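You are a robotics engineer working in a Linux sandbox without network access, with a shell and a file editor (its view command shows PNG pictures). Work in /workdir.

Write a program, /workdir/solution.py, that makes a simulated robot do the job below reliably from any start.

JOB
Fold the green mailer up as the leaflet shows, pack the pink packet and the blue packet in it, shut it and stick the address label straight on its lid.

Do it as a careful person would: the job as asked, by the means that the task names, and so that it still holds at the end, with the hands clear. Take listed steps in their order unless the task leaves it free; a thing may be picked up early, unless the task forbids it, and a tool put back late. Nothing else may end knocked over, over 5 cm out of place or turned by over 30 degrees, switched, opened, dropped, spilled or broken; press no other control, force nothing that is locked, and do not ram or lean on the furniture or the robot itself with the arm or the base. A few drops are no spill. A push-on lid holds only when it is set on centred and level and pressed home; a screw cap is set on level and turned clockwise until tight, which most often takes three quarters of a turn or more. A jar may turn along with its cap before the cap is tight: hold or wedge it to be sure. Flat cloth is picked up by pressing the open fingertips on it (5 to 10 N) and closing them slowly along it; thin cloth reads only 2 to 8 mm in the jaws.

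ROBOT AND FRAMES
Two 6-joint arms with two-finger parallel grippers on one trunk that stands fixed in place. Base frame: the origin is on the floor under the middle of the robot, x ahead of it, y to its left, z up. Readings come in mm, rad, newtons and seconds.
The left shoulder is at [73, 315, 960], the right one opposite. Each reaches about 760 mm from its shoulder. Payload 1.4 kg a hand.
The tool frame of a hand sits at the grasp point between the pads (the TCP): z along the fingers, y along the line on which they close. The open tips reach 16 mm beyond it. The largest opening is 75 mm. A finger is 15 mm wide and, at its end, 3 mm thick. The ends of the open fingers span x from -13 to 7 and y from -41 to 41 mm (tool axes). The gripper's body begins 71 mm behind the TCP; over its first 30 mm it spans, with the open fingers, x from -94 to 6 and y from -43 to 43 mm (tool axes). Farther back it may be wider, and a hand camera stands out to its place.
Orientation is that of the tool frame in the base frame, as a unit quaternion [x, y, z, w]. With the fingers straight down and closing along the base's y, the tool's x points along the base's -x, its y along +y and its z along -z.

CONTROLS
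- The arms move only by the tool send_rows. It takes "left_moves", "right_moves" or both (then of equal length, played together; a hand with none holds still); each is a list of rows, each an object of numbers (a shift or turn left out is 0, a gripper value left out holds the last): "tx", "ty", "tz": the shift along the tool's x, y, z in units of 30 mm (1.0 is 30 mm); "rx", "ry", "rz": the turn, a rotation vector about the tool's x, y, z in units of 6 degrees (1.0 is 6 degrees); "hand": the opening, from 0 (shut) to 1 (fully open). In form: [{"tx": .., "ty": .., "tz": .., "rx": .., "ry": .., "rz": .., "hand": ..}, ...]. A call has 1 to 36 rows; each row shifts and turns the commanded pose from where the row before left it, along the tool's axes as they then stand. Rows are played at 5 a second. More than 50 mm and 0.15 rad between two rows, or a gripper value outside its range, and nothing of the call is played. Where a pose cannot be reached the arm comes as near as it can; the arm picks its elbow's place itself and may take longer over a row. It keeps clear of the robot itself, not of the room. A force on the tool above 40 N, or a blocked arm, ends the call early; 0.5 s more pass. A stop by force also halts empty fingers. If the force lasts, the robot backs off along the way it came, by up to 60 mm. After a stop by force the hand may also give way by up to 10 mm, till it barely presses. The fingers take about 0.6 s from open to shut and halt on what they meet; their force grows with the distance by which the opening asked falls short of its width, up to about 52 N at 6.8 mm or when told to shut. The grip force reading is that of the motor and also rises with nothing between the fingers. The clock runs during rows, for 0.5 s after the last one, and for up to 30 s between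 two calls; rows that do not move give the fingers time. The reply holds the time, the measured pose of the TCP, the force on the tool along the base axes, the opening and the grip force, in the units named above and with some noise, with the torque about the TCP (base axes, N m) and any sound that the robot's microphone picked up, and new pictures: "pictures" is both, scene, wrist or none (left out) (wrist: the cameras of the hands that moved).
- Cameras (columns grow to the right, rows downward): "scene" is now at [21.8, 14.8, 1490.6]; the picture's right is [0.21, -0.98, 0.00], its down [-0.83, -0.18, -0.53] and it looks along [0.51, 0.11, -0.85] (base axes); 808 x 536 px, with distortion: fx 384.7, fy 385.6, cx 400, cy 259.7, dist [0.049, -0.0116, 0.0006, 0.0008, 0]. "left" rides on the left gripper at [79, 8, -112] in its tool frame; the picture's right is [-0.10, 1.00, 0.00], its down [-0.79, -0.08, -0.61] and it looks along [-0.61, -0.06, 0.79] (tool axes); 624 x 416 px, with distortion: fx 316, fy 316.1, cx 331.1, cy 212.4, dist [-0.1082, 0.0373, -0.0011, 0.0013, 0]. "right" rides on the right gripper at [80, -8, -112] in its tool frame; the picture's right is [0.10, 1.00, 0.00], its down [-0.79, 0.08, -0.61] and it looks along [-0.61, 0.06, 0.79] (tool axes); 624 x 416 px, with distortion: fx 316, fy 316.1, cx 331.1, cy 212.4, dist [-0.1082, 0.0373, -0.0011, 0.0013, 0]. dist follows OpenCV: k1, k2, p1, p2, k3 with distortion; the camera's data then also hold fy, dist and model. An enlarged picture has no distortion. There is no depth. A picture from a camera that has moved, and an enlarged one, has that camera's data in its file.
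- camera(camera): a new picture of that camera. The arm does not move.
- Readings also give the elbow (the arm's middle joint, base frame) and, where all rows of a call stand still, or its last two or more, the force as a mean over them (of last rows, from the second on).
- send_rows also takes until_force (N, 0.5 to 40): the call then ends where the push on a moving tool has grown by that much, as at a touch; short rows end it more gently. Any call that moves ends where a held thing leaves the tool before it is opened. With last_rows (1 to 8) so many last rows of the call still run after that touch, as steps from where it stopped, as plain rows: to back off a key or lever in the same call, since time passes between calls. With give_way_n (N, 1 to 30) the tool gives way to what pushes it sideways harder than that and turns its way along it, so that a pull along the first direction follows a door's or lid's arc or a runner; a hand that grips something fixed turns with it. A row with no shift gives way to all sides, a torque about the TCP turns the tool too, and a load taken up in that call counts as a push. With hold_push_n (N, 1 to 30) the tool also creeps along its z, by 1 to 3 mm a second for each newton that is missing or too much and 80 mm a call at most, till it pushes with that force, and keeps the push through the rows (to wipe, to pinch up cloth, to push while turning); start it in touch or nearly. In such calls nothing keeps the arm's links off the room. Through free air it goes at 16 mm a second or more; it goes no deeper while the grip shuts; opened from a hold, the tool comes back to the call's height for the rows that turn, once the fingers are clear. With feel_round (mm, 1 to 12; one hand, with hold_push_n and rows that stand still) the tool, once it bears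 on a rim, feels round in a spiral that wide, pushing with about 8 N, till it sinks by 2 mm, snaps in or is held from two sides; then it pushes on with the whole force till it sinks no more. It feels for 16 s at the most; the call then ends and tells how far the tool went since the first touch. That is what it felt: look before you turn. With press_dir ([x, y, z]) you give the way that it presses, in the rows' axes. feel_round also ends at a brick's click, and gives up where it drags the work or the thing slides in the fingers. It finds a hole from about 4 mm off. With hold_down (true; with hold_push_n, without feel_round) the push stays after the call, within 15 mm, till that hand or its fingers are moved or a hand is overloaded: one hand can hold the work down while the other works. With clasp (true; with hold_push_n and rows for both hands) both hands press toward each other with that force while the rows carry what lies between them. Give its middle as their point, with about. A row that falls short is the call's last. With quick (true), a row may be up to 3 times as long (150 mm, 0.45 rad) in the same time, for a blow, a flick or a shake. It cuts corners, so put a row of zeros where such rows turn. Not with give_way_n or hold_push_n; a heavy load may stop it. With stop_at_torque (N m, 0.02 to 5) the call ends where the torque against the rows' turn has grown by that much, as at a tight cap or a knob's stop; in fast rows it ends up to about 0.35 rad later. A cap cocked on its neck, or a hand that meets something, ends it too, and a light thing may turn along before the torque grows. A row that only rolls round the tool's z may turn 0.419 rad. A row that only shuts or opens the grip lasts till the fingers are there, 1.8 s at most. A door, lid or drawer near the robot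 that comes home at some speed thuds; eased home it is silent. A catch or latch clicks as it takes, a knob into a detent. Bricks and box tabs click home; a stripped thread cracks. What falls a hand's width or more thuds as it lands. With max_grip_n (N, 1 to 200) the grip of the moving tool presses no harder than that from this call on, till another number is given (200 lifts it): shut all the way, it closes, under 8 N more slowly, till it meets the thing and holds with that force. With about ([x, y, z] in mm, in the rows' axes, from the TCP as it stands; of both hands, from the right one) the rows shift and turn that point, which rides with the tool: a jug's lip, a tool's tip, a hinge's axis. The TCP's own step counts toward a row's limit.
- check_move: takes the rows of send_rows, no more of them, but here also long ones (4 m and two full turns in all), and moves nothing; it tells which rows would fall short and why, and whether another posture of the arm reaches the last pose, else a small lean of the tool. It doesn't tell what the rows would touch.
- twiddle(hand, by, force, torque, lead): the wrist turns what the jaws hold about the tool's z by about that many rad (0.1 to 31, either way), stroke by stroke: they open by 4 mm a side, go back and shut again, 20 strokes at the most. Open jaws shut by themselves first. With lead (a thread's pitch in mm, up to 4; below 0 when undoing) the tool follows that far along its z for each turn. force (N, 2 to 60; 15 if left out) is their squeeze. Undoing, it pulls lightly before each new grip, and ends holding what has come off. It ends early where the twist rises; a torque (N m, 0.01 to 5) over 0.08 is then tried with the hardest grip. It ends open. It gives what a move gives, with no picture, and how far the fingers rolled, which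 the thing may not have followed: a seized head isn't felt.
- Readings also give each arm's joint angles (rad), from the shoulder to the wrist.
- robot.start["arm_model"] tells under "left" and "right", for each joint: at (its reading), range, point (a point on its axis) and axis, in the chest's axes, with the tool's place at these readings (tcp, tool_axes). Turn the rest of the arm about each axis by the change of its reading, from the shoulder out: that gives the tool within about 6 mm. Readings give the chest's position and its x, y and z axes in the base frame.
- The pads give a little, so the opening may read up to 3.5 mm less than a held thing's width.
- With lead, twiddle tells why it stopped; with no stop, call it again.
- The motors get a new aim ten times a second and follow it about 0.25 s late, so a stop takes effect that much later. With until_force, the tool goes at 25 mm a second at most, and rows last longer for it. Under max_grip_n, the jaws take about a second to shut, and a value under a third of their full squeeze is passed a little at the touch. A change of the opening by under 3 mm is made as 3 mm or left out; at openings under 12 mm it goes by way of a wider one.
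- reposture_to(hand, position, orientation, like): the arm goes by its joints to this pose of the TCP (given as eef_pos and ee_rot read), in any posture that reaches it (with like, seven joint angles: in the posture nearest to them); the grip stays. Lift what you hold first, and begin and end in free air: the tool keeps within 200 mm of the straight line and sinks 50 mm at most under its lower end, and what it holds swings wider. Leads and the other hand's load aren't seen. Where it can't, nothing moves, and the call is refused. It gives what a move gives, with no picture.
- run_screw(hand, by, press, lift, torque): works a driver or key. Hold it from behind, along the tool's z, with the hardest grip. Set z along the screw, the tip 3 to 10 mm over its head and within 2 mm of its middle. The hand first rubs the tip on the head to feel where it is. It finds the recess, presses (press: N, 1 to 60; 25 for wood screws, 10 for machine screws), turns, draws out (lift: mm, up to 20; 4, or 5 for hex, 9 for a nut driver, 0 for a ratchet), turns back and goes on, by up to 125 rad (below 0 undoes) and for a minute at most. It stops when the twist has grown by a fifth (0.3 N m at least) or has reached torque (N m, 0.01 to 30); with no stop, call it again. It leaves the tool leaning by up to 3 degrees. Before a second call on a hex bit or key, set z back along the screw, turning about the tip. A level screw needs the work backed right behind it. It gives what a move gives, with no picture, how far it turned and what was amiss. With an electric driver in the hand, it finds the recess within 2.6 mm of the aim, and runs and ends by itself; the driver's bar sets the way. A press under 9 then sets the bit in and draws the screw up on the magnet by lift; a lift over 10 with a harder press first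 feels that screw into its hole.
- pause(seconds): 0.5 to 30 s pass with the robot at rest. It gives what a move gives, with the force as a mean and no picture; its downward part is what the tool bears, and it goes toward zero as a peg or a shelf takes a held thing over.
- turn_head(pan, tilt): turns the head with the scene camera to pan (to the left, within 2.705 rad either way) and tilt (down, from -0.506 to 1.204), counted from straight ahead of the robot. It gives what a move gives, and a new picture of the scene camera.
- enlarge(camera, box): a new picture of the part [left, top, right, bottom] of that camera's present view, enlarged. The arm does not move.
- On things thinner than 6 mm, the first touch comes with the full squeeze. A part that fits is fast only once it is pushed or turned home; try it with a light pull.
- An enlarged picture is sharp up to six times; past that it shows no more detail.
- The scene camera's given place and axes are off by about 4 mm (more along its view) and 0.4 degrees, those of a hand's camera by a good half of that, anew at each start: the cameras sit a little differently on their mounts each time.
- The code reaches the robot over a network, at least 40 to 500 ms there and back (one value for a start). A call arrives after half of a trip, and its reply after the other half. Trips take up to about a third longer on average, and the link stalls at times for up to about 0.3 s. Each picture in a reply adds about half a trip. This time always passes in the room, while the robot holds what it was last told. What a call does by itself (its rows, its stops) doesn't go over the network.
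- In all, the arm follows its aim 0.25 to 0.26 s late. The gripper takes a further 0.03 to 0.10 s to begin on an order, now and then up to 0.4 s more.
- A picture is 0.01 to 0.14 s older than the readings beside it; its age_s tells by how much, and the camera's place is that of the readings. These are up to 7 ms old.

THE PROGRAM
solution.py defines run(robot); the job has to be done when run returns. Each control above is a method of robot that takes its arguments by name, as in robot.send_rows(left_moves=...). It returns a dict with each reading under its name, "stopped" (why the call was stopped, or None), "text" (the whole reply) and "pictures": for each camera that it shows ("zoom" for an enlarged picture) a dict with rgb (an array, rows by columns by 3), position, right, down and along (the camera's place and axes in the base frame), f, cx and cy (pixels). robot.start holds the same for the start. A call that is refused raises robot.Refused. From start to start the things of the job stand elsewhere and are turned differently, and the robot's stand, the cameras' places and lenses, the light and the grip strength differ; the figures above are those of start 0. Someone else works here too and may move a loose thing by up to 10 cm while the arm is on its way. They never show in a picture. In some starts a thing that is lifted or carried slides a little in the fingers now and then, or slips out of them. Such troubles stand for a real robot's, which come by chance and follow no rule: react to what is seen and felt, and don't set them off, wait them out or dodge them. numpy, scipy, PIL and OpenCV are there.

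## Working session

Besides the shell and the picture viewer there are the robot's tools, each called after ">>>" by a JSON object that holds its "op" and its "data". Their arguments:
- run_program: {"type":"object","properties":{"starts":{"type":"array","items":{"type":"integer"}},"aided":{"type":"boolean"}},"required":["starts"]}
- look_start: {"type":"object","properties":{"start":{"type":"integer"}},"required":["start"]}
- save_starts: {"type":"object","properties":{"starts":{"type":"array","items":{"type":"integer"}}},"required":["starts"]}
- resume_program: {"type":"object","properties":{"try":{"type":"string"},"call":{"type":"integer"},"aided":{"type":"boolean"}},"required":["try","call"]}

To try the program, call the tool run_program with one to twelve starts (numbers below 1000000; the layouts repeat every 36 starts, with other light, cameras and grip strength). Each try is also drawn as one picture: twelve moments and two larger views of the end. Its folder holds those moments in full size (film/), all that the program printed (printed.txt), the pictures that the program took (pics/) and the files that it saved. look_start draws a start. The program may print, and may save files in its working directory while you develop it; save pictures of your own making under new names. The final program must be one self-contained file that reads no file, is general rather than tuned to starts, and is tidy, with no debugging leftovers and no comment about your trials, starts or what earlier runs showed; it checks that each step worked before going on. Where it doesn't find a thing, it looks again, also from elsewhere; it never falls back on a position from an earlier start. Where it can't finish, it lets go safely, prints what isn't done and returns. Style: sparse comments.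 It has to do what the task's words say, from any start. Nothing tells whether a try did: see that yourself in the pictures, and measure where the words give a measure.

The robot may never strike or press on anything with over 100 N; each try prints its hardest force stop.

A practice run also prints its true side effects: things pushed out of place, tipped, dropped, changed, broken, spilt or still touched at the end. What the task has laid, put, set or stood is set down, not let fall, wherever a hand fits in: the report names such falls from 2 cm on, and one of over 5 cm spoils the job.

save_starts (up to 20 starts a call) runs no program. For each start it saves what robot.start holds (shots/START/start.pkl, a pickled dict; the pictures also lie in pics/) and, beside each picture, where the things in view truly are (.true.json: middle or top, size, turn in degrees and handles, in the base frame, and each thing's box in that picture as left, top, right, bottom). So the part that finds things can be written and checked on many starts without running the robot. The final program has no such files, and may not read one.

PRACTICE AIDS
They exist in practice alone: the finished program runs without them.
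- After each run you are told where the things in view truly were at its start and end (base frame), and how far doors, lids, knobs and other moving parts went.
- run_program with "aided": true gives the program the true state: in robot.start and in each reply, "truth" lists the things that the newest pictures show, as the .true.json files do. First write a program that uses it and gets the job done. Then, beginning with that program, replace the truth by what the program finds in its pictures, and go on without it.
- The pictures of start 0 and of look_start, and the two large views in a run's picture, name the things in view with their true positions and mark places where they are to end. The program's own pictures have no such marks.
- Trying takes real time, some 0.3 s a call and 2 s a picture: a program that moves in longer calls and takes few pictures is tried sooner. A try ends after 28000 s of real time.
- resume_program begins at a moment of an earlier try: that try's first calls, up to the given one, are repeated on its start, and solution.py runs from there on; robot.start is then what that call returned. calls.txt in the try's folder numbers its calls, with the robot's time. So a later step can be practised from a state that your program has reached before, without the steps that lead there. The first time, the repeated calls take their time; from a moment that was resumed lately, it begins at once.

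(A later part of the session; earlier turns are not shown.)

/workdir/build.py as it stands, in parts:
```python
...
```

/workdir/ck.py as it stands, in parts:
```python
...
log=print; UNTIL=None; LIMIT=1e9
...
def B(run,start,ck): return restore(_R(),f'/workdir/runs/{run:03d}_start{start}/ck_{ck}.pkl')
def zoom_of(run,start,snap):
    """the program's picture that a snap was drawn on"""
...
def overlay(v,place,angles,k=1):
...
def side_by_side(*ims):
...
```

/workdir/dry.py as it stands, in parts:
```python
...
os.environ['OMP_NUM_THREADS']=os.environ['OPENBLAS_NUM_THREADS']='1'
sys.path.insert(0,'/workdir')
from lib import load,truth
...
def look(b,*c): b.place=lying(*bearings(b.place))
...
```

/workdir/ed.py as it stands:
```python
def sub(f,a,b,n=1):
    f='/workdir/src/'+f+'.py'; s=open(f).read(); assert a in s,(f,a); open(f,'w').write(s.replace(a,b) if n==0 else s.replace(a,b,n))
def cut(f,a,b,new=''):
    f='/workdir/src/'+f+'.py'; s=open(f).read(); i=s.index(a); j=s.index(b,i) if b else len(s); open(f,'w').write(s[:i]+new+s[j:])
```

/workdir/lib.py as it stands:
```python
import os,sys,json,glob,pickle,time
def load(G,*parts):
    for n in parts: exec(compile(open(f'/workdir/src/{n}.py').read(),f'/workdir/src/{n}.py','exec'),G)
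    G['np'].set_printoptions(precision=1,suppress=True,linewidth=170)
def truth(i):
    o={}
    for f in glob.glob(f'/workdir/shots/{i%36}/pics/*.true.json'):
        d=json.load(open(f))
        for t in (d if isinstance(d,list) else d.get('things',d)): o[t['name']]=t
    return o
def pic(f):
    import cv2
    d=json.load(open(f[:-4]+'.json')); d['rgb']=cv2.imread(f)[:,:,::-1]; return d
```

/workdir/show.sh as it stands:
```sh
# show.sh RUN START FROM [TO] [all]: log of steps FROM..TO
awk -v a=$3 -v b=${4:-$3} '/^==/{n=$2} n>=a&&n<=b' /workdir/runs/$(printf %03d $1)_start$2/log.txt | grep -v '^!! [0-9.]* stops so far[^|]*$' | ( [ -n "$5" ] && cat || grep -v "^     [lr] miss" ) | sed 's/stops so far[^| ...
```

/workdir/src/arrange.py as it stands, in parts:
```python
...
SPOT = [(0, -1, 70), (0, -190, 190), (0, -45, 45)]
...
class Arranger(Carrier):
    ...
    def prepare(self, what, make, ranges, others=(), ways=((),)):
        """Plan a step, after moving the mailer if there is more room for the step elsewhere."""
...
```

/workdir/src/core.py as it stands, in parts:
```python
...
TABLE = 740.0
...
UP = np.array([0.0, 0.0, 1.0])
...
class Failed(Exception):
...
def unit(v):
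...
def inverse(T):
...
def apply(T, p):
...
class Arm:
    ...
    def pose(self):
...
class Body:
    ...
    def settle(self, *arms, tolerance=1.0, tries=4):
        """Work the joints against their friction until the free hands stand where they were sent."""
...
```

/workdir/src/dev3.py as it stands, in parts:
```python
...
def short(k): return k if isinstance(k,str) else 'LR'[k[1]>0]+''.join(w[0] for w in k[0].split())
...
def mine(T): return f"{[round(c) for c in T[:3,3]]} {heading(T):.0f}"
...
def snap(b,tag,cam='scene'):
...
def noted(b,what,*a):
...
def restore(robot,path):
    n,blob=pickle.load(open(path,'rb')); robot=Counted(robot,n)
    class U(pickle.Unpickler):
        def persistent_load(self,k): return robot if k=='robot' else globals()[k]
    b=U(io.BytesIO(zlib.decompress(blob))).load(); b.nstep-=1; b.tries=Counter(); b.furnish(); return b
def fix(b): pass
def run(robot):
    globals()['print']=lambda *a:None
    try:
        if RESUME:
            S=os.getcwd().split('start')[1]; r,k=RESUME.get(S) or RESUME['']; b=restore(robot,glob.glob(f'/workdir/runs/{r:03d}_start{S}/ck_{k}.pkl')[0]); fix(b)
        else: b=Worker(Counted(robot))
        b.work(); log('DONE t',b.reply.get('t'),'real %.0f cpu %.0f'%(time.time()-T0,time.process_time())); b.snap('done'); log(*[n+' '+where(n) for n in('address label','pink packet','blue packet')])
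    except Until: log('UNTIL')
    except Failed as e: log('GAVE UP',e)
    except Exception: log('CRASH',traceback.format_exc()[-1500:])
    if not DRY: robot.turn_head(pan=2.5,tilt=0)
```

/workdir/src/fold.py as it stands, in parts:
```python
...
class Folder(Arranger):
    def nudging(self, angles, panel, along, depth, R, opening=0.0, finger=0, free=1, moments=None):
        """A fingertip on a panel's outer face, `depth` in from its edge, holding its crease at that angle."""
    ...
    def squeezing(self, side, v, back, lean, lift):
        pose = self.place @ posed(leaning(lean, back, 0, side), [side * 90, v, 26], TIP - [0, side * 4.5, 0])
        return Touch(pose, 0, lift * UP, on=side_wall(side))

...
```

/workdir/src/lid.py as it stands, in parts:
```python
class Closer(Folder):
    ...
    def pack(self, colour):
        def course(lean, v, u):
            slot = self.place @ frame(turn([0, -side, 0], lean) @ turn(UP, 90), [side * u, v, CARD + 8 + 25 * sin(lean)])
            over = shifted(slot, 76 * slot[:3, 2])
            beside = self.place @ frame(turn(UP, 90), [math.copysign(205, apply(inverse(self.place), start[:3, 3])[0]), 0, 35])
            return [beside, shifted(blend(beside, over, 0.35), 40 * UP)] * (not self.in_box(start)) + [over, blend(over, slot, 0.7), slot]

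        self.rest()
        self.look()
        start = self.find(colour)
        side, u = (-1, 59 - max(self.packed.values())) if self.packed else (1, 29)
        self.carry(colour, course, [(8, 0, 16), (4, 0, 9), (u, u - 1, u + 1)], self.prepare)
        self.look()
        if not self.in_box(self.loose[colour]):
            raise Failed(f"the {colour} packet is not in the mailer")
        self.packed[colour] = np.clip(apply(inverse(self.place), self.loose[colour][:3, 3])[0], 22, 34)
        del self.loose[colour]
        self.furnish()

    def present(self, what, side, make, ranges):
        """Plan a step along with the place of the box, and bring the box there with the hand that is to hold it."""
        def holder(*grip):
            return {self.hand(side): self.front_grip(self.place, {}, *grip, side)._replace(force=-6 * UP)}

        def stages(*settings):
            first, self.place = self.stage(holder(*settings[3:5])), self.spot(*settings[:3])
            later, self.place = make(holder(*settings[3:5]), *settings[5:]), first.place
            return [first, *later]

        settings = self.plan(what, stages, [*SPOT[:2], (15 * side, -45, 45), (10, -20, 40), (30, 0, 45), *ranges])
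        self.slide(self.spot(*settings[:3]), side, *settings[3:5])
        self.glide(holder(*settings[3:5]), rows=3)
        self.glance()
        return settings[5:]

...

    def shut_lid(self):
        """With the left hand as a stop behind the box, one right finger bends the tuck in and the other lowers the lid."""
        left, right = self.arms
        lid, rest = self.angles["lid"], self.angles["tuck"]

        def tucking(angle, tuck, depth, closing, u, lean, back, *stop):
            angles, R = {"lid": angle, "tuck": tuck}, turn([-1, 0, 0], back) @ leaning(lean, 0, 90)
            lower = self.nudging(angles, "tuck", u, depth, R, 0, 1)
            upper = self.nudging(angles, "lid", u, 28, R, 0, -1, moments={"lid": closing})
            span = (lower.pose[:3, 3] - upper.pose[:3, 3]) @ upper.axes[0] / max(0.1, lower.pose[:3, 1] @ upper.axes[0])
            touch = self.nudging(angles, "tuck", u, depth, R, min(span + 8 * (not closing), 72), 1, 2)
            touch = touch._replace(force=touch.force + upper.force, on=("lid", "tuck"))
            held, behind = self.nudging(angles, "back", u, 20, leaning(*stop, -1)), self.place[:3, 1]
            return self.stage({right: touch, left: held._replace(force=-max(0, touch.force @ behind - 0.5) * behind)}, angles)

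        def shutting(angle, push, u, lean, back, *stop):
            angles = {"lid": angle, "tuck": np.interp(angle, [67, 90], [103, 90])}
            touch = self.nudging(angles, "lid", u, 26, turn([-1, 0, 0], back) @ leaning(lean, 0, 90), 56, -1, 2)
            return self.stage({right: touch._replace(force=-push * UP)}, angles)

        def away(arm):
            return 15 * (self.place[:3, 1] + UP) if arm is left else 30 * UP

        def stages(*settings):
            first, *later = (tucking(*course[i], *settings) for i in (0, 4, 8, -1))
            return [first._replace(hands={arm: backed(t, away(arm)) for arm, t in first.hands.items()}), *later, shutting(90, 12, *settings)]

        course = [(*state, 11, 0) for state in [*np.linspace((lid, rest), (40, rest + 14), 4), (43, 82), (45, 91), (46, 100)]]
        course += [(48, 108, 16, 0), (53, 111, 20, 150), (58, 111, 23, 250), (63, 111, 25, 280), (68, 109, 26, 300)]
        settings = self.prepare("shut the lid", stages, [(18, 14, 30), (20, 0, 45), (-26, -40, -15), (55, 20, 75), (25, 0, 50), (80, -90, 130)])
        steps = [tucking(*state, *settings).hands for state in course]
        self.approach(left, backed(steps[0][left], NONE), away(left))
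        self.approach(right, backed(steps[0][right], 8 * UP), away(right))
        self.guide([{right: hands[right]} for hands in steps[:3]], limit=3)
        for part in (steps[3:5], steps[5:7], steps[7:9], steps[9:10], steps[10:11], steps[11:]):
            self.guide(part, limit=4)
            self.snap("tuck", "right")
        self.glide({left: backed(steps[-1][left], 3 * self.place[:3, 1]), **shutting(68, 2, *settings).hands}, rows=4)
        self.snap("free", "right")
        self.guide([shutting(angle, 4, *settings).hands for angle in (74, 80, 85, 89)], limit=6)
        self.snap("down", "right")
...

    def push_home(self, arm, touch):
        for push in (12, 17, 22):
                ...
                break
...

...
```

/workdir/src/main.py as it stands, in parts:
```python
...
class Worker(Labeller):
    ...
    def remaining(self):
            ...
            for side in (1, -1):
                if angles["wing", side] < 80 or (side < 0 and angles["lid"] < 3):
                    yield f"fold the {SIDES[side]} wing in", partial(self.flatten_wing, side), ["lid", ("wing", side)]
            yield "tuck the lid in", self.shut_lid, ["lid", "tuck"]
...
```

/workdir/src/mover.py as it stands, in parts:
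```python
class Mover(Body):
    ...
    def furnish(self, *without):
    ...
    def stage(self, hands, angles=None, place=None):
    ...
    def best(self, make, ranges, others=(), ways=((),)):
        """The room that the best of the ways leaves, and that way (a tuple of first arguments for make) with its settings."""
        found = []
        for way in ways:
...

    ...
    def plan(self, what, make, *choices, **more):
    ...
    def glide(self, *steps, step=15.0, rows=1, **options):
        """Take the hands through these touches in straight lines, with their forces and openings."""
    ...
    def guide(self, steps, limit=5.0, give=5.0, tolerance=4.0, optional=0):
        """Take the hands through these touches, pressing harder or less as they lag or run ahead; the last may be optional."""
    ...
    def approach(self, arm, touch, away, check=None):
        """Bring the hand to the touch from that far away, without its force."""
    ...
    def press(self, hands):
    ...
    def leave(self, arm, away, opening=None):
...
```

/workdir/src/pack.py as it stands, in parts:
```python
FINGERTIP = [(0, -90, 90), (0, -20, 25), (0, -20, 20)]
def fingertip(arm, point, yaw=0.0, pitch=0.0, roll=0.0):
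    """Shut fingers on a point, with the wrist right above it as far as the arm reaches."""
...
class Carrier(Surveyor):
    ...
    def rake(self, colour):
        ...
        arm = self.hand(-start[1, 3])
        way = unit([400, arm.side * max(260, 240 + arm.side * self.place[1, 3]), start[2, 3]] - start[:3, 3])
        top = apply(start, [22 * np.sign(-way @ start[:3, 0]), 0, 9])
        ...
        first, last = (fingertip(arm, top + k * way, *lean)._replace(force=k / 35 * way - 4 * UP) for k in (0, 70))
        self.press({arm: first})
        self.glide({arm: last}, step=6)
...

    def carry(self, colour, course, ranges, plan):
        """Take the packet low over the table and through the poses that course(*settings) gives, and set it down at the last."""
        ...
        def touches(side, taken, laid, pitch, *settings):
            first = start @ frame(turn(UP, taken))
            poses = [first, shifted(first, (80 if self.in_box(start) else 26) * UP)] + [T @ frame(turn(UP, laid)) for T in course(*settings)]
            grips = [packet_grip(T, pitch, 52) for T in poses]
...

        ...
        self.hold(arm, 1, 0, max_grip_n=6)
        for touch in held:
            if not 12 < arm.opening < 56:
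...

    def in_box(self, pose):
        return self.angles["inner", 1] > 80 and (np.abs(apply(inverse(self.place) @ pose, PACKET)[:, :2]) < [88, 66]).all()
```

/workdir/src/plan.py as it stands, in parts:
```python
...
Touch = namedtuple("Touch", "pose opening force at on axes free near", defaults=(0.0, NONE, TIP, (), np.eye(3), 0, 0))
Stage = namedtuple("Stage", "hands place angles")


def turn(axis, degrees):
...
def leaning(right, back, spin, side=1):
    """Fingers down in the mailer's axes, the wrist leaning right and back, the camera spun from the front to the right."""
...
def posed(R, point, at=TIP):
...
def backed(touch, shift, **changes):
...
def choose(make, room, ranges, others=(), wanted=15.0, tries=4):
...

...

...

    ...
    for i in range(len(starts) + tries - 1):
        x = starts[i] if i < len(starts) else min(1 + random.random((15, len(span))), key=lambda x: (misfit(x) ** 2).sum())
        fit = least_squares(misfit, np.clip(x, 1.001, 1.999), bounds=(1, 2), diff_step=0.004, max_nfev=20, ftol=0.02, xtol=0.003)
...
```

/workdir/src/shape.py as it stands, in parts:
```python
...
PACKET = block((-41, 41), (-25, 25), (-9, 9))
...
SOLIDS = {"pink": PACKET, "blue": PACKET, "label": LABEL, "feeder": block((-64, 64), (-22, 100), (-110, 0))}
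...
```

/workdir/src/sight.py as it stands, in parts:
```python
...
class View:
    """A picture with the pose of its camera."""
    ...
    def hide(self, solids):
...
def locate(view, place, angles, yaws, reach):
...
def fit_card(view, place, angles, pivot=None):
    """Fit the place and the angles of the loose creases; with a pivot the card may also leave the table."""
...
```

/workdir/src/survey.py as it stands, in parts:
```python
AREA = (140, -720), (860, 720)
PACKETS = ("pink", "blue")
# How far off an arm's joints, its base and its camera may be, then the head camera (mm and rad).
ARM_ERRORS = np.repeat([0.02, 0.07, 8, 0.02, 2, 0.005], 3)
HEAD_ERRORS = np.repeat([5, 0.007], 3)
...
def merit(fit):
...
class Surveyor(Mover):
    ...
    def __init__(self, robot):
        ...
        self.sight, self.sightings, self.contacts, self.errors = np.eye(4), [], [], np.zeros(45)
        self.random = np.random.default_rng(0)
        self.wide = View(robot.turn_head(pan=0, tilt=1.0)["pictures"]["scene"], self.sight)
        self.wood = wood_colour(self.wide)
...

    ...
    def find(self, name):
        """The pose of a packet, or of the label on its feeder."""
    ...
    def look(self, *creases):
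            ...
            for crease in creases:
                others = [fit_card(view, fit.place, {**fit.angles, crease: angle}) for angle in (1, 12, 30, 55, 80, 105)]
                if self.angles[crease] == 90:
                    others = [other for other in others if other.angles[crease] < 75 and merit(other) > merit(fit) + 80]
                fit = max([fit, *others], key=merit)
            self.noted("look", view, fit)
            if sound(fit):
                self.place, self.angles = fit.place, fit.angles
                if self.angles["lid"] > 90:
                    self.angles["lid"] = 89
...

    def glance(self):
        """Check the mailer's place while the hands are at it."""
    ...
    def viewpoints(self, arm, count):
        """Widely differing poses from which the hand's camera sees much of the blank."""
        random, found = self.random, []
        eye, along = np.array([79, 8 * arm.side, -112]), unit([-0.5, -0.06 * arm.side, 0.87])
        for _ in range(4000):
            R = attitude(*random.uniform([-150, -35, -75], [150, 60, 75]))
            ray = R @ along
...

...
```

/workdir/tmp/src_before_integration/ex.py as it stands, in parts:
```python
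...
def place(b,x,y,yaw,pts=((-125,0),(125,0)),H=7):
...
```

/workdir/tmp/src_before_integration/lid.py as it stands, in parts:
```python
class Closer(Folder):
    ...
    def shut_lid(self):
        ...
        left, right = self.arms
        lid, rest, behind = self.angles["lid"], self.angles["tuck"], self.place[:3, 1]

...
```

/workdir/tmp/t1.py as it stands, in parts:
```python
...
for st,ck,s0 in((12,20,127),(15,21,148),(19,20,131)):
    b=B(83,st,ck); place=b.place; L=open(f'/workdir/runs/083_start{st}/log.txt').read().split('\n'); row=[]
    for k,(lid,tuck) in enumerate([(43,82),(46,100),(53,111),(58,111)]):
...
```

```bash
cd /workdir && cat > tmp/e.py <<'EOF'
import sys; sys.path.insert(0,'/workdir')
from ed import *
# retries plan afresh
sub('plan','''    random = np.random.default_rng(0)
    starts''','''    starts''')
sub('plan','min(1 + random.random(','min(1 + RANDOM.random(')
sub('plan','''Stage = namedtuple("Stage", "hands place angles")
''','''Stage = namedtuple("Stage", "hands place angles")
RANDOM = np.random.default_rng(0)
''')
sub('survey','''        self.random = np.random.default_rng(0)
''','')
sub('survey','random, found = self.random, []','found = []')
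sub('survey','random.uniform','RANDOM.uniform',0)
# look
sub('survey','''                others = [fit_card(view, fit.place, {**fit.angles, crease: angle}) for angle in (1, 12, 30, 55, 80, 105)]
                if self.angles[crease] == 90:
                    others = [other for other in others if other.angles[crease] < 75 and merit(other) > merit(fit) + 80]
                fit = max([fit, *others], key=merit)
''','''                fast = fit.angles[crease] == 90
                undone = {name: self.earlier[name] for name in creases if fast}
                others = [fit_card(view, fit.place, {**fit.angles, **undone, crease: angle}) for angle in (1, 12, 30, 55, 80, 105)]
                other = max([fit, *(other for other in others if not fast or other.angles[crease] < 80)], key=merit)
                if merit(other) > merit(fit) + (80 if fast else 8):
                    fit = other
''')
sub('survey','''                self.place, self.angles = fit.place, fit.angles
''','''                self.place, self.angles, self.earlier = fit.place, fit.angles, dict(fit.angles)
''')
sub('survey','''        self.wide = View(''','''        self.earlier = dict(self.angles)
        self.wide = View(''')
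sub('main','''angles["wing", side] < 80 or''','''angles["wing", side] < 75 or''')
sub('main','''partial(self.flatten_wing, side), ["lid", ("wing", side)]''','''partial(self.flatten_wing, side), ["lid"]''')
# pack
sub('lid','* (not self.in_box(start)) +','* (not inside) +')
sub('lid','''        side, u = (-1, 59 - max(self.packed.values())) if self.packed else (1, 29)
        self.carry(colour, course, [(8, 0, 16), (4, 0, 9), (u, u - 1, u + 1)], self.prepare)
        self.look()
        if not self.in_box(self.loose[colour]):
''','''        inside = self.in_box(start)
        side, u = (-1, 60 - max(self.packed.values())) if self.packed else (1, 30)
        if not (self.packed and self.in_box(start, 68)):
            self.carry(colour, course, [(8, 0, 16), (4, 0, 9), (u, u - 1, u + 1)], self.plan if inside else self.prepare)
            self.look()
        if not self.in_box(self.loose[colour]):
''')
sub('pack','''    def in_box(self, pose):
        return self.angles["inner", 1] > 80 and (np.abs(apply(inverse(self.place) @ pose, PACKET)[:, :2]) < [88, 66]).all()''',
'''    def in_box(self, pose, width=88):
        return self.angles["inner", 1] > 80 and (np.abs(apply(inverse(self.place) @ pose, PACKET)[:, :2]) < [width, 66]).all()''')
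cut('pack','        way = unit([400','        self.press({arm: first})','''        goal = self.place[:2, 3] if self.in_box(start) else [400, arm.side * max(260, 240 + arm.side * self.place[1, 3])]
        way, length = unit([*goal - start[:2, 3], 0]), min(70, math.dist(goal, start[:2, 3]))
        top = apply(start, [22 * np.sign(-way @ start[:3, 0]), 0, 9])
        ends = top, top + length * way
        self.furnish(colour)
        lean = self.plan(f"reach the {colour} packet", lambda *s: [self.stage({arm: fingertip(arm, point, *s)}) for point in ends], FINGERTIP)
        self.furnish()
        first, last = (fingertip(arm, point, *lean)._replace(force=pull * way - 4 * UP) for point, pull in zip(ends, (0, 2)))
''')
sub('pack','''        start = self.find(colour)

        def touches''','''        start = self.find(colour)
        lift = 80 if self.in_box(start) else 26

        def touches''')
sub('pack','(80 if self.in_box(start) else 26) * UP','lift * UP')
cut('pack','        for touch in held:','        kept = ','''        for i, touch in enumerate(held):
            if not 12 < arm.opening < 56:
                raise Failed(f"the {colour} packet is not in the fingers")
            try:
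                self.glide({arm: touch._replace(opening=0)}, step=7 if touch is held[-1] else 15)
                if len(held) - i in (2, 3):
                    self.settle(arm, tries=3)
            except Failed:
                self.glide(*[{arm: passed._replace(opening=0)} for passed in [around, *held[:i]][::-1]], step=10)
                raise
''')
# present
sub('lid','''        settings = self.plan(what, stages, [*SPOT[:2], (15 * side, -45, 45), (10, -20, 40), (30, 0, 45), *ranges])
''','''        ranges = [*SPOT[:2], (15 * side, -45, 45), (10, -20, 40), (30, 0, 45), *ranges]
        settings = self.plan(what, stages, ranges, [(0, y, *(liked for liked, _, _ in ranges[2:])) for y in (-170 * side, 100 * side)])
''')
# shut_lid
cut('lid','    def shut_lid','    def push_home','''    def shut_lid(self):
        """With the left hand as a stop behind the box, one right finger bends the tuck in and the other lowers the lid."""
        left, right = self.arms
        lid, rest, behind = self.angles["lid"], self.angles["tuck"], self.place[:3, 1]

        def stopping(u, *lean):
            return Touch(self.place @ posed(leaning(*lean, -1), [u, 63, 44]), on=("back", "lid"))

        def tucking(angle, tuck, depth, closing, u, lean, back):
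            angles, R = {"lid": angle, "tuck": tuck}, turn([-1, 0, 0], back) @ leaning(lean, 0, 90)
            lower = self.nudging(angles, "tuck", u, depth, R, 0, 1)
            upper = self.nudging(angles, "lid", u, 28, R, 0, -1, moments={"lid": closing})
            span = (lower.pose[:3, 3] - upper.pose[:3, 3]) @ upper.axes[0] / max(0.1, lower.pose[:3, 1] @ upper.axes[0])
            touch = self.nudging(angles, "tuck", u, depth, R, min(span + 8 * (not closing), 72), 1, 2)
            return touch._replace(force=touch.force + upper.force, on=("lid", "tuck"))

        def shutting(angle, push, u, lean, back):
            touch = self.nudging({"lid": angle}, "lid", u, 26, turn([-1, 0, 0], back) @ leaning(lean, 0, 90), 56, -1, 2)
            return touch._replace(force=-push * UP, on=("lid", "tuck"))

        def stages(*settings):
            hand, stop = settings[:3], stopping(settings[0], *settings[3:])
            first = self.stage({right: backed(tucking(*course[0], *hand), 30 * UP), left: backed(stop, 25 * self.place[:3, 1] + 15 * UP)})
            later = [self.stage({right: tucking(*state, *hand), left: stop}, {"lid": state[0], "tuck": state[1]}) for state in course[3::4]]
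            return [first, *later, self.stage({right: shutting(90, 12, *hand)}, {"lid": 90, "tuck": 90})]

        course = [(*state, 11, 0) for state in [*np.linspace((lid, rest), (40, rest + 14), 4), (43, 82), (45, 92), (46, 102)]]
        course += [(48, 111, 16, 0), (53, 115, 20, 150), (58, 115, 23, 250), (63, 114, 25, 280), (68, 111, 26, 300)]
        settings = self.prepare("shut the lid", stages, [(18, 14, 30), (20, 0, 45), (-26, -40, -15), (55, 20, 75), (25, 10, 50), (80, -90, 130)])
        hand, stop, behind = settings[:3], stopping(settings[0], *settings[3:]), self.place[:3, 1]
        self.approach(left, stop, 25 * behind + 15 * UP, self.glance)
        self.glance()
        self.approach(right, backed(tucking(*course[0], *hand), 8 * UP), 30 * UP)
        steps = [{right: tucking(*state, *hand)} for state in course]
        self.guide(steps[:5], limit=2)
        self.glide({left: stop._replace(force=-3 * behind), **steps[5]}, rows=4)
        self.snap("tuck", "right")
        self.guide(steps[6:], limit=1.5)
        self.snap("tuck", "right")
        self.glide({left: stop, right: shutting(68, 2, *hand)}, rows=4)
        self.snap("free", "right")
        self.guide([{right: shutting(angle, 4, *hand)} for angle in (74, 80, 85, 89)], limit=6)
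        self.angles["lid"], self.angles["tuck"] = 85, 93
        self.push_home(right, shutting(90, 0, *hand))
        self.leave(left, 25 * behind + 15 * UP)

''')
sub('lid','''        lid, rest, behind = self.angles["lid"], self.angles["tuck"], self.place[:3, 1]''','''        lid, rest = self.angles["lid"], self.angles["tuck"]''')
sub('dev3',"b.tries=Counter(); b.furnish()","b.tries=Counter(); b.earlier=dict(b.angles); b.furnish()")
EOF
python3 tmp/e.py; python3 dry.py 83:12:20 shut; python3 dry.py 83:18:18;  python3 dry.py 83:16:15; python3 dry.py 83:16:16
```

```text
== tuck the lid in [383, -191, 740] -80 0 s cpu 0
  plan shut the lid [17, 41, -26, 55, 15, 89] {}
  home [ 0. -1.  0.] [ 1. -0. -1.]
== take the label [383, -191, 740] -80 56 s cpu 1
== crease the right wing [387, -20, 740] -106 0 s cpu 0
  plan crease a flap of the lid [2, 71, 16, -19, 30, 97, 193, 31, 33] {'left fingers': (-4, 5), 'right joints': (-2, 1), 'hands': (-25, 3), 'commands': (-11, 3)}
    joints right [0.33, 1.15, 0.49, 1.3, 0.74, -0.6]
Could not crease the right wing: there is no room to crease a flap of the lid.
STOPPED there is no room to crease a flap of the lid crease:63 present:40 plan:40 approved:36
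== pack the pink packet [407, -36, 740] -93 0 s cpu 0
  plan carry the pink packet [-1, 180, 0, 20, 10, 6, 30] {}
  set [-1. -1. -0.]
== pack the blue packet [407, -36, 740] -93 30 s cpu 1
== pack the pink packet [386, 31, 740] -75 0 s cpu 0
  plan carry the pink packet [1, 180, 0, 29, 13, 4, 30] {}
  set [ 1. -1.  0.]
== pack the blue packet [386, 31, 740] -75 30 s cpu 1
```

```bash
cd /workdir && cat > tmp/t2.py <<'EOF'
exec(open('/workdir/ck.py').read())
b=B(83,18,18); print(mine(b.table),{k:mine(T) for k,T in b.loose.items()},{short(k):round(v) for k,v in b.angles.items()})
for V in b.others: print(V.min(0).round(),V.max(0).round(), V[V[:,2]==TABLE][:,:2].round().tolist())
EOF
python3 tmp/t2.py; grep -h -A1 "crease the right wing" runs/083_start*/log.txt | grep plan | cut -c1-150; python3 dry.py 83:18:18 crease >/dev/null; cp tmp/a.png tmp/b.png; ls runs/083_start18/pics | head -3; python3 mont.py shots/18/pics/000_scene.png $(ls runs/083_start18/s*failed* | tail -1) -c 2 -w 700
```

```text
[735, 714, 740] 6 {'label': '[448, -200, 815] -95', 'feeder': '[448, -200, 815] -95'} {'base': 0, 'front': 90, 'back': 90, 'lid': -36, 'tuck': 0, 'Rfe': 90, 'Rbe': 90, 'Rw': 0, 'Ro': 90, 'Rt': 90, 'Ri': 90, 'Lfe': 90, 'Lbe': 90, 'Lw': 0, 'Lo': 90, 'Lt': -11, 'Li': 90}
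[524. 240. 690.] [ 818.  691. 1010.] [[748.0, 256.0], [748.0, 336.0], [712.0, 680.0], [688.0, 684.0], [528.0, 664.0], [524.0, 608.0], [556.0, 244.0], [596.0, 240.0]]
[ 444. -800.  690.] [ 930. -449. 1010.] [[860.0, -800.0], [828.0, -460.0], [820.0, -456.0], [644.0, -472.0], [444.0, -640.0], [444.0, -656.0], [452.0, -668.0], [728.0, -800.0]]
[ 432. -584.  690.] [ 536. -392.  775.] [[536.0, -572.0], [520.0, -400.0], [492.0, -392.0], [436.0, -404.0], [432.0, -448.0], [444.0, -572.0], [464.0, -584.0]]
  plan crease a flap of the lid [0, 6, -13, 13, 33, 103, 191, 37, 5] {}
  plan crease a flap of the lid [0, 0, -13, 14, 32, 103, 191, 36, 2] {}
  plan crease a flap of the lid [0, 43, -14, 17, 34, 102, 190, 35, 1] {}
  plan crease a flap of the lid [0, -2, -12, 15, 33, 103, 191, 33, 2] {}
  plan crease a flap of the lid [0, 8, -12, 14, 32, 103, 190, 36, 3] {}
  plan crease a flap of the lid [2, 71, 16, -19, 30, 97, 193, 31, 33] {'left fingers': (-4, 5), 'right joints': (-2, 1), 'hands': (-25, 3), 'commands'
  plan crease a flap of the lid [1, -29, 22, -20, 31, 99, 189, 24, 33] {'left fingers': (-4, 0), 'hands': (-25, 3), 'commands': (-7, 3)}
  plan crease a flap of the lid [2, 71, 16, -19, 30, 97, 193, 31, 33] {'left fingers': (-4, 5), 'right joints': (-2, 1), 'hands': (-25, 3), 'commands'
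  plan crease a flap of the lid [1, -18, 20, -20, 31, 100, 191, 26, 33] {'left fingers': (-4, 0), 'hands': (-24, 3), 'commands': (-7, 3)}
  plan crease a flap of the lid [2, 71, 16, -19, 30, 97, 193, 30, 33] {'left fingers': (-4, 5), 'right joints': (-2, 1), 'hands': (-25, 3), 'commands'
  plan crease a flap of the lid [0, 2, -14, 14, 33, 103, 191, 39, 1] {}
  plan crease a flap of the lid [15, -37, -20, 7, 36, 104, 191, 40, 2] {}
  plan crease a flap of the lid [0, 0, -14, 13, 32, 103, 190, 37, 1] {}
  plan crease a flap of the lid [0, 1, -14, 15, 33, 103, 191, 37, 2] {}
  plan crease a flap of the lid [0, 4, -15, 15, 33, 102, 191, 35, 1] {}
000_left.json
000_left.png
000_right.json
```

View /workdir/tmp/a.png

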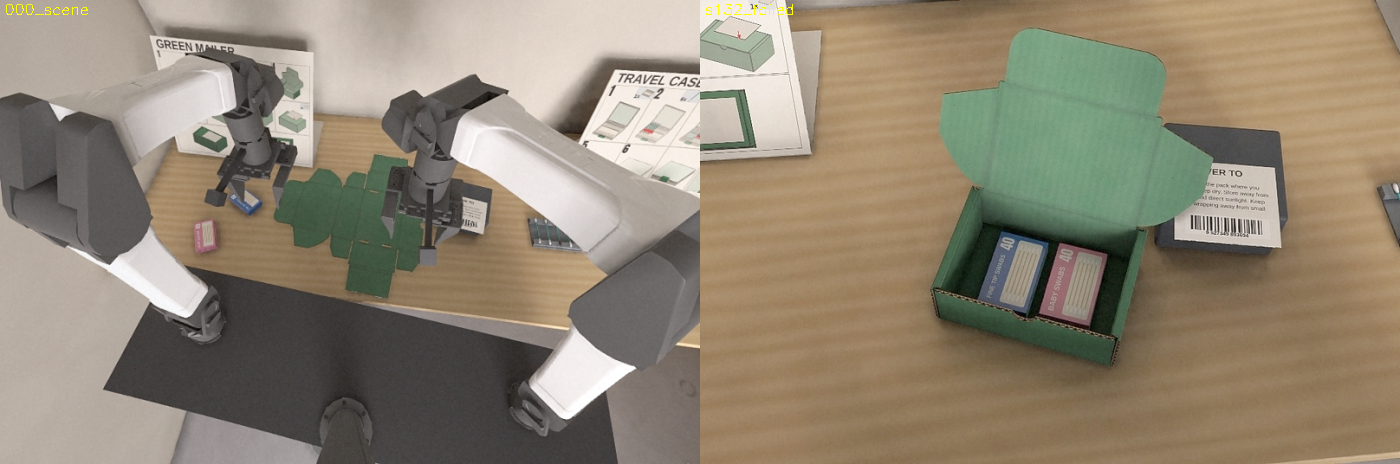

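View /workdir/tmp/b.png

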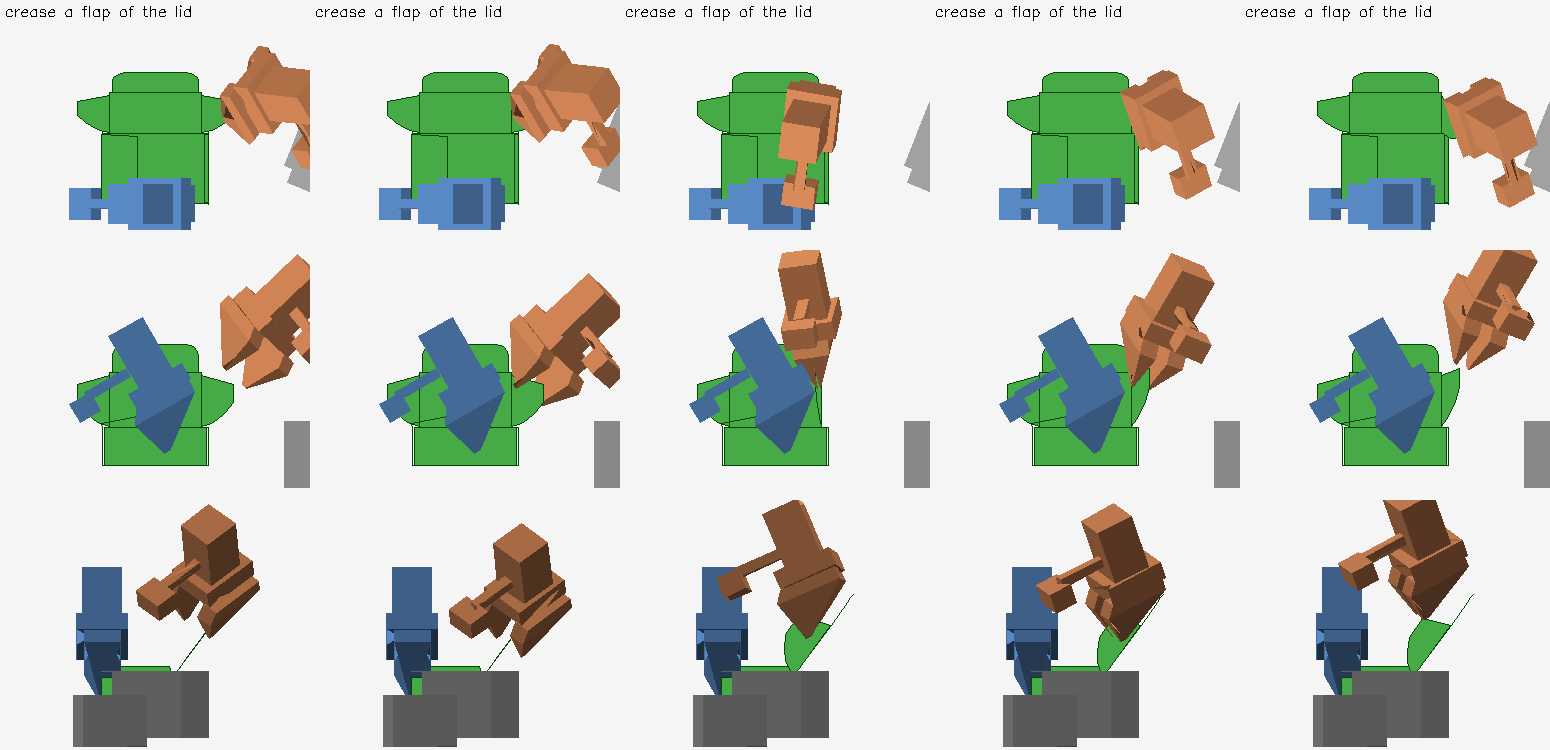

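```bash
cd /workdir && grep -n "Lt=[0-9]*(-\|^==" runs/083_start18/log.txt | cut -c1-200 | sed -n 12,24p; W=180 sh show.sh 83 18 15 15
```

```text
239:== 11 bend the right side up | call 395 t 865.3 real 1975 cpu 101
244:== 12 lock the right side | call 409 t 899.2 real 2048 cpu 102
287:== 13 bend the left side up | call 476 t 1010.0 real 2325 cpu 114
292:== 14 lock the left side | call 489 t 1038.5 real 2386 cpu 115
330:== 15 pack the pink packet | call 552 t 1143.4 real 2668 cpu 129
340:== 16 pack the pink packet | call 565 t 1168.0 real 2717 cpu 137
352:== 17 pack the blue packet | call 594 t 1207.1 real 2796 cpu 141
364:== 18 crease the right wing | call 622 t 1245.6 real 2871 cpu 142
370:== 19 crease the right wing | call 624 t 1245.6 real 2876 cpu 144
375:== 20 crease the right wing | call 626 t 1245.6 real 2883 cpu 146
381:== 21 crease the right wing | call 628 t 1245.6 real 2889 cpu 148
386:== 22 crease the right wing | call 630 t 1245.6 real 2896 cpu 151
== 15 pack the pink packet | call 552 t 1143.4 real 2668 cpu 129
  look s101 275 10 [388, -19, 740] -106 true [396, -15, 741] -106 
  find s102 pink [268, 453, 749] -152 1.55 true [276, 454, 749] 28
  find s103 pink [268, 453, 749] -152 1.55 true [276, 454, 749] 28
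  elsewhere carry the pink packet -12.0 -8.0 [  4. -55.  25.]
  plan carry the pink packet [-1, 180, 0, 11, 2, 0, 29] {'left trunk': (-12, 1), 'left room': (1, 1), 'left fingers': (-2, 7)}
  plan reach the pink packet [60, -14, 10] {}
FAILED there is no room to carry the pink packet
* s104 failed [396, -15, 741] -106  open [0.0, 0.0]
  look s105 275 10 [388, -19, 740] -106 true [396, -15, 741] -106 
```

```bash
cd /workdir && W=180 sh show.sh 83 18 14 14 | tail -4; cat > tmp/t2.py <<'EOF'
exec(open('/workdir/ck.py').read())
b=B(83,18,15)
v=View(zoom_of(83,18,100),b.sight); v.hide([apply(T, SOLIDS[name]) for name, T in b.loose.items()])
A={**b.angles,('top',-1):90}
ims=[]
for a in (A,b.angles):
    f=fit_card(v,b.place,a); print(f.agreed,f.missed,f.stray,merit(f),f.angles['lid']); ims.append(overlay(v,f.place,f.angles))
side_by_side(*ims)
EOF
python3 tmp/t2.py
```

```text
!! 1125.8 heard: click, click
  seat 18 [ 4.  0. -3.] [-6.  2. 22.]
* s099 clicked [396, -15, 741] -106 Li=100 Lt=80 Ri=96 open [9.1, 0.0]
  look s100 276 8 [388, -19, 740] -106 true [396, -15, 741] -106 
254 45 0.0 164.0 -36.00448250217518
276 8 0.0 260.0 -35.95181385250844
```

View /workdir/tmp/a.png

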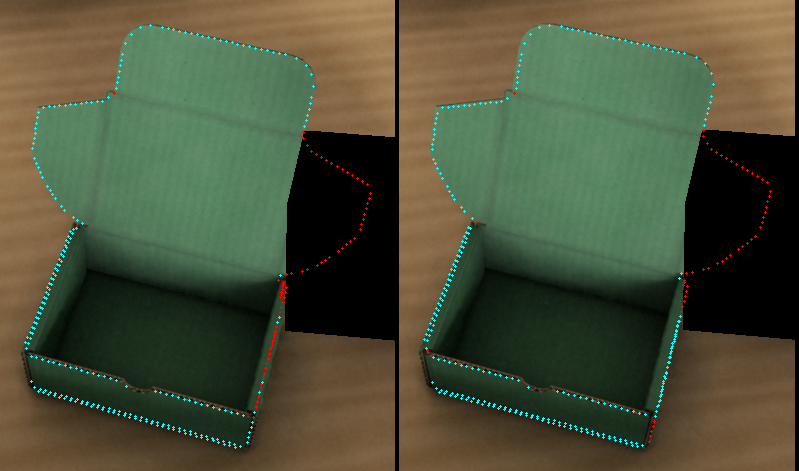

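```bash
cd /workdir && cat > tmp/t2.py <<'EOF'
exec(open('/workdir/ck.py').read())
ims=[]
for st in (12,13,14,15,19,21,22,23):
    L=open(f'/workdir/runs/083_start{st}/log.txt').read().split('\n')
    i=[k for k,l in enumerate(L) if 'tuck the lid in' in l][0]; ck=int(L[i].split()[1]); l=[l for l in L[i:] if l.startswith('  look')]
    if not l: continue
    l=l[0]; b=B(83,st,ck); v=View(zoom_of(83,st,int(l.split()[1][1:])),b.sight); v.hide([apply(T, SOLIDS[name]) for name, T in b.loose.items()])
    A={**b.angles,**dict.fromkeys(["lid", "tuck", ("wing", 1), ("wing", -1)], 90)}
    f=max((fit_card(v,p,A) for p in (b.place,locate(v,b.place,A,range(-24,25,4),60))),key=merit)
    o=[fit_card(v,f.place,{**A,'lid':a,'tuck':t}) for a,t in((30,55),(55,55),(70,100),(80,95),(89,90))]
    print(st,l[l.index('true'):][:80]); print('    ',[(round(g.angles['lid']),round(g.angles['tuck']),int(g.agreed),int(g.missed),round(g.stray),round(merit(g))) for g in [f]+o])
    if st in(12,19): ims+=[overlay(v,g.place,g.angles) for g in (f,o[1])]
side_by_side(*ims)
EOF
python3 tmp/t2.py
```

```text
12 true [393, -188, 741] -80 Rw=103(90) lid=54(90) tuck=55(90)
     [(90, 90, 225, 92, 9, 13), (30, 65, 206, 106, 5, -20), (55, 49, 239, 41, 0, 157), (55, 51, 243, 34, 0, 175), (55, 51, 243, 35, 0, 173), (109, 90, 224, 97, 9, 2)]
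13 true [403, -193, 741] -80 Lw=103(90) Rw=102(90) lid=54(90) tuck=52(90)
     [(90, 90, 234, 68, 4, 86), (30, 55, 209, 96, 4, 6), (55, 46, 237, 29, 0, 179), (91, 100, 233, 71, 4, 79), (99, 95, 232, 73, 4, 75), (106, 90, 233, 72, 4, 78)]
14 true [385, -189, 741] -78 Rw=102(90) lid=54 tuck=54
     [(90, 90, 230, 96, 11, 6), (29, 61, 211, 113, 6, -32), (55, 50, 278, 20, 0, 238), (55, 52, 279, 17, 0, 245), (107, 95, 230, 101, 11, -4), (113, 90, 231, 100, 11, -1)]
15 true [378, -189, 741] -78 Lw=103(90) Rw=102(90) lid=53 tuck=56
     [(90, 90, 235, 102, 11, -1), (29, 60, 219, 108, 6, -14), (55, 53, 280, 30, 0, 220), (55, 55, 284, 25, 0, 234), (104, 95, 233, 108, 11, -15), (110, 90, 235, 106, 11, -9)]
19 true [402, -28, 741] -77 Rw=102(90)
     [(90, 90, 249, 38, 0, 173), (32, 55, 220, 64, 0, 92), (61, 42, 223, 67, 0, 89), (64, 99, 223, 60, 0, 103), (94, 95, 222, 38, 0, 146), (94, 90, 253, 35, 0, 183)]
21 true [390, -188, 741] -76 Lw=103(90) Rw=102(90) lid=54 tuck=54
     [(90, 90, 235, 99, 11, 5), (30, 57, 191, 117, 6, -61), (56, 52, 284, 18, 0, 248), (56, 53, 284, 16, 0, 252), (56, 53, 284, 16, 0, 252), (116, 90, 234, 104, 11, -6)]
22 true [386, -185, 741] -78 Lw=103(90) Rw=102(90) lid=54 tuck=53
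     [(90, 90, 236, 96, 10, 14), (29, 64, 198, 131, 5, -79), (56, 50, 278, 24, 0, 230), (56, 52, 280, 22, 0, 236), (108, 95, 233, 103, 10, -2), (114, 90, 234, 102, 10, 1)]
23 true [390, -185, 741] -79 Lw=103(90) Rw=103(90) lid=54 tuck=54
     [(90, 90, 230, 104, 10, -7), (30, 60, 202, 128, 5, -69), (55, 50, 274, 33, 0, 208), (55, 52, 282, 24, 0, 234), (55, 52, 282, 24, 0, 234), (112, 90, 230, 107, 9, -12)]
```

View /workdir/tmp/a.png

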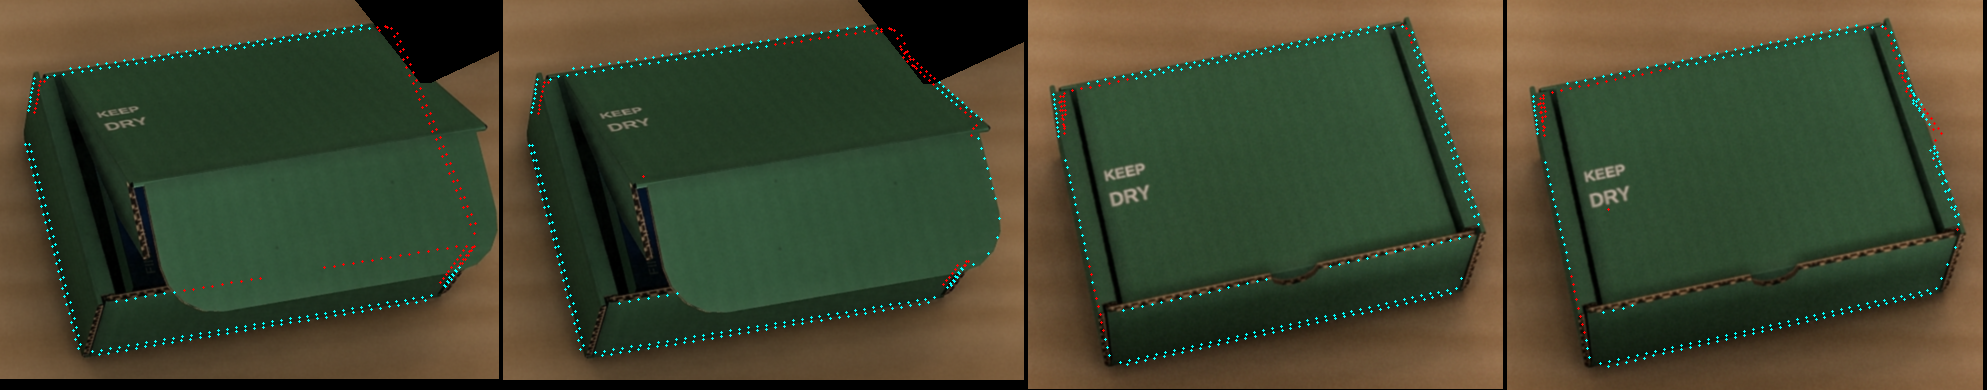

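```bash
cd /workdir && cat > tmp/e.py <<'EOF'
import sys; sys.path.insert(0,'/workdir')
from ed import *
cut('survey','                fast = fit.angles','            self.noted("look"','''                doubts = [{crease: angle} for angle in (1, 12, 30, 55, 80, 105)] if fit.angles[crease] != 90 else [SPRUNG] * (crease == "lid")
                other = max([fit, *(fit_card(view, fit.place, {**fit.angles, **doubt}) for doubt in doubts)], key=merit)
                if merit(other) > merit(fit) + 15:
                    fit = other
''')
sub('survey','self.place, self.angles, self.earlier = fit.place, fit.angles, dict(fit.angles)','self.place, self.angles = fit.place, fit.angles')
sub('survey','''        self.earlier = dict(self.angles)
''','')
sub('survey','''PACKETS = ("pink", "blue")
''','''PACKETS = ("pink", "blue")
SPRUNG = {"lid": 55, "tuck": 55}
''')
sub('dev3'," b.earlier=dict(b.angles);","")
EOF
python3 tmp/e.py; python3 build.py @83.12:20 limit=1500
```

```text
resume /workdir/runs/083_start12 call 633
```

>>> {"op": "resume_program", "data": {"try": "runs/083_start12", "call": 633, "aided": true}}

```text
start 12: the program ran to its end; ended at 1501 s after 1 calls; force stops 0; side effects: none; picture: runs/084_start12/film.png
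truly, at the start (base frame, mm): green mailer middle [393.0, -107.0, 741.0], turned -57.0 degrees; pink packet middle [340.0, 386.0, 749.0], turned 166.0 degrees; green mailer inside top [396.0, -105.0, 743.0], turned -57.0 degrees; blue packet middle [467.0, 262.0, 749.0], turned -14.0 degrees; address label middle [540.0, -362.0, 815.0], turned -64.0 degrees; green mailer front wall middle [317.0, -156.0, 741.0], turned to 0.0 degrees (shut 90.0, open 0.0); green mailer left front ear middle [257.0, -62.0, 741.0], turned to -0.0 degrees (shut 90.0, open 0.0); green mailer left inner wall middle [289.0, 52.0, 741.0], turned to 0.0 degrees (shut 90.0, open 0.0); green mailer left wall top middle [308.0, 23.0, 741.0], turned to 0.0 degrees (shut 90.0, open 0.0); green mailer left outer wall middle [327.0, -6.0, 741.0], turned to -0.0 degrees (shut 90.0, open 0.0); green mailer left back ear middle [406.0, 35.0, 741.0], turned to 0.0 degrees (shut 90.0, open 0.0); green mailer right front ear middle [379.0, -249.0, 741.0], turned to -0.0 degrees (shut 90.0, open 0.0); green mailer right outer wall middle [458.0, -207.0, 741.0], turned to -0.0 degrees (shut 90.0, open 0.0); green mailer back wall middle [469.0, -57.0, 741.0], turned to -0.0 degrees (shut 90.0, open 0.0); green mailer left lid wing middle [489.0, 76.0, 741.0], turned to 0.0 degrees (shut 90.0, open 0.0); green mailer right wall top middle [477.0, -236.0, 741.0], turned to 0.0 degrees (shut 90.0, open 0.0)
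truly, at the end (base frame, mm): green mailer middle [381.0, -192.0, 741.0], turned -80.0 degrees; pink packet middle [395.0, -220.0, 752.0], turned -172.0 degrees; green mailer inside top [385.0, -191.0, 743.0], turned -80.0 degrees; blue packet middle [378.0, -159.0, 752.0], turned 8.0 degrees; address label middle [540.0, -362.0, 815.0], turned -64.0 degrees; green mailer tuck flap middle [382.0, -192.0, 924.0], turned to 54.6 degrees (shut 90.0, open 0.0); green mailer right lid wing middle [413.0, -259.0, 854.0], turned to 103.1 degrees (shut 90.0, open 0.0); green mailer right wall top middle [395.0, -276.0, 805.0], turned to 89.7 degrees (shut 90.0, open 0.0); green mailer right front ear middle [363.0, -281.0, 771.0], turned to 89.5 degrees (shut 90.0, open 0.0); green mailer right outer wall middle [395.0, -279.0, 773.0], turned to 89.6 degrees (shut 90.0, open 0.0); green mailer right inner wall middle [394.0, -272.0, 774.0], turned to 89.7 degrees (shut 90.0, open 0.0); green mailer lid middle [423.0, -185.0, 860.0], turned to 14.6 degrees (shut 90.0, open 0.0); green mailer right back ear middle [427.0, -271.0, 771.0], turned to 89.5 degrees (shut 90.0, open 0.0); teal swab middle [438.0, -551.0, 755.0], turned -1.0 degrees; green mailer front wall middle [323.0, -202.0, 773.0], turned to 90.5 degrees (shut 90.0, open 0.0); teal swab middle [437.0, -576.0, 755.0], turned -1.0 degrees
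truly, parts that move: green mailer front wall turns from 90 (shut) to 0 (open) degrees: 0 at the start, 0 to 158.1 on the way, 90.5 at the end; green mailer left front ear turns from 90 (shut) to 0 (open) degrees: -0 at the start, -69 to 144 on the way, 89.5 at the end; green mailer left inner wall turns from 90 (shut) to 0 (open) degrees: 0 at the start, 0 to 103.7 on the way, 88.4 at the end; green mailer left wall top turns from 90 (shut) to 0 (open) degrees: 0 at the start, -0.1 to 98.5 on the way, 90.9 at the end; green mailer left outer wall turns from 90 (shut) to 0 (open) degrees: -0 at the start, -0.4 to 90.4 on the way, 89.6 at the end; green mailer left back ear turns from 90 (shut) to 0 (open) degrees: 0 at the start, -70.6 to 144.4 on the way, 89.5 at the end; green mailer right front ear turns from 90 (shut) to 0 (open) degrees: -0 at the start, -69 to 144.4 on the way, 89.5 at the end; green mailer right outer wall turns from 90 (shut) to 0 (open) degrees: -0 at the start, -0 to 90.4 on the way, 89.6 at the end
```

```bash
cd /workdir; cat runs/084_start12/log.txt | cut -c1-200 | tail -20
```

```text
== 20 tuck the lid in | call 633 t 1495.8 real 3512 cpu 2
  plan shut the lid [17, 41, -26, 55, 15, 89] {}
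UNTIL
```

```bash
cd /workdir && python3 - <<'EOF'
from ed import *
sub('dev3',"    globals()['print']=lambda *a:None\n","    globals().update(print=lambda *a:None,T0=time.time())\n")
EOF
python3 build.py @83.12:20 limit=1500
```

```text
resume /workdir/runs/083_start12 call 633
```

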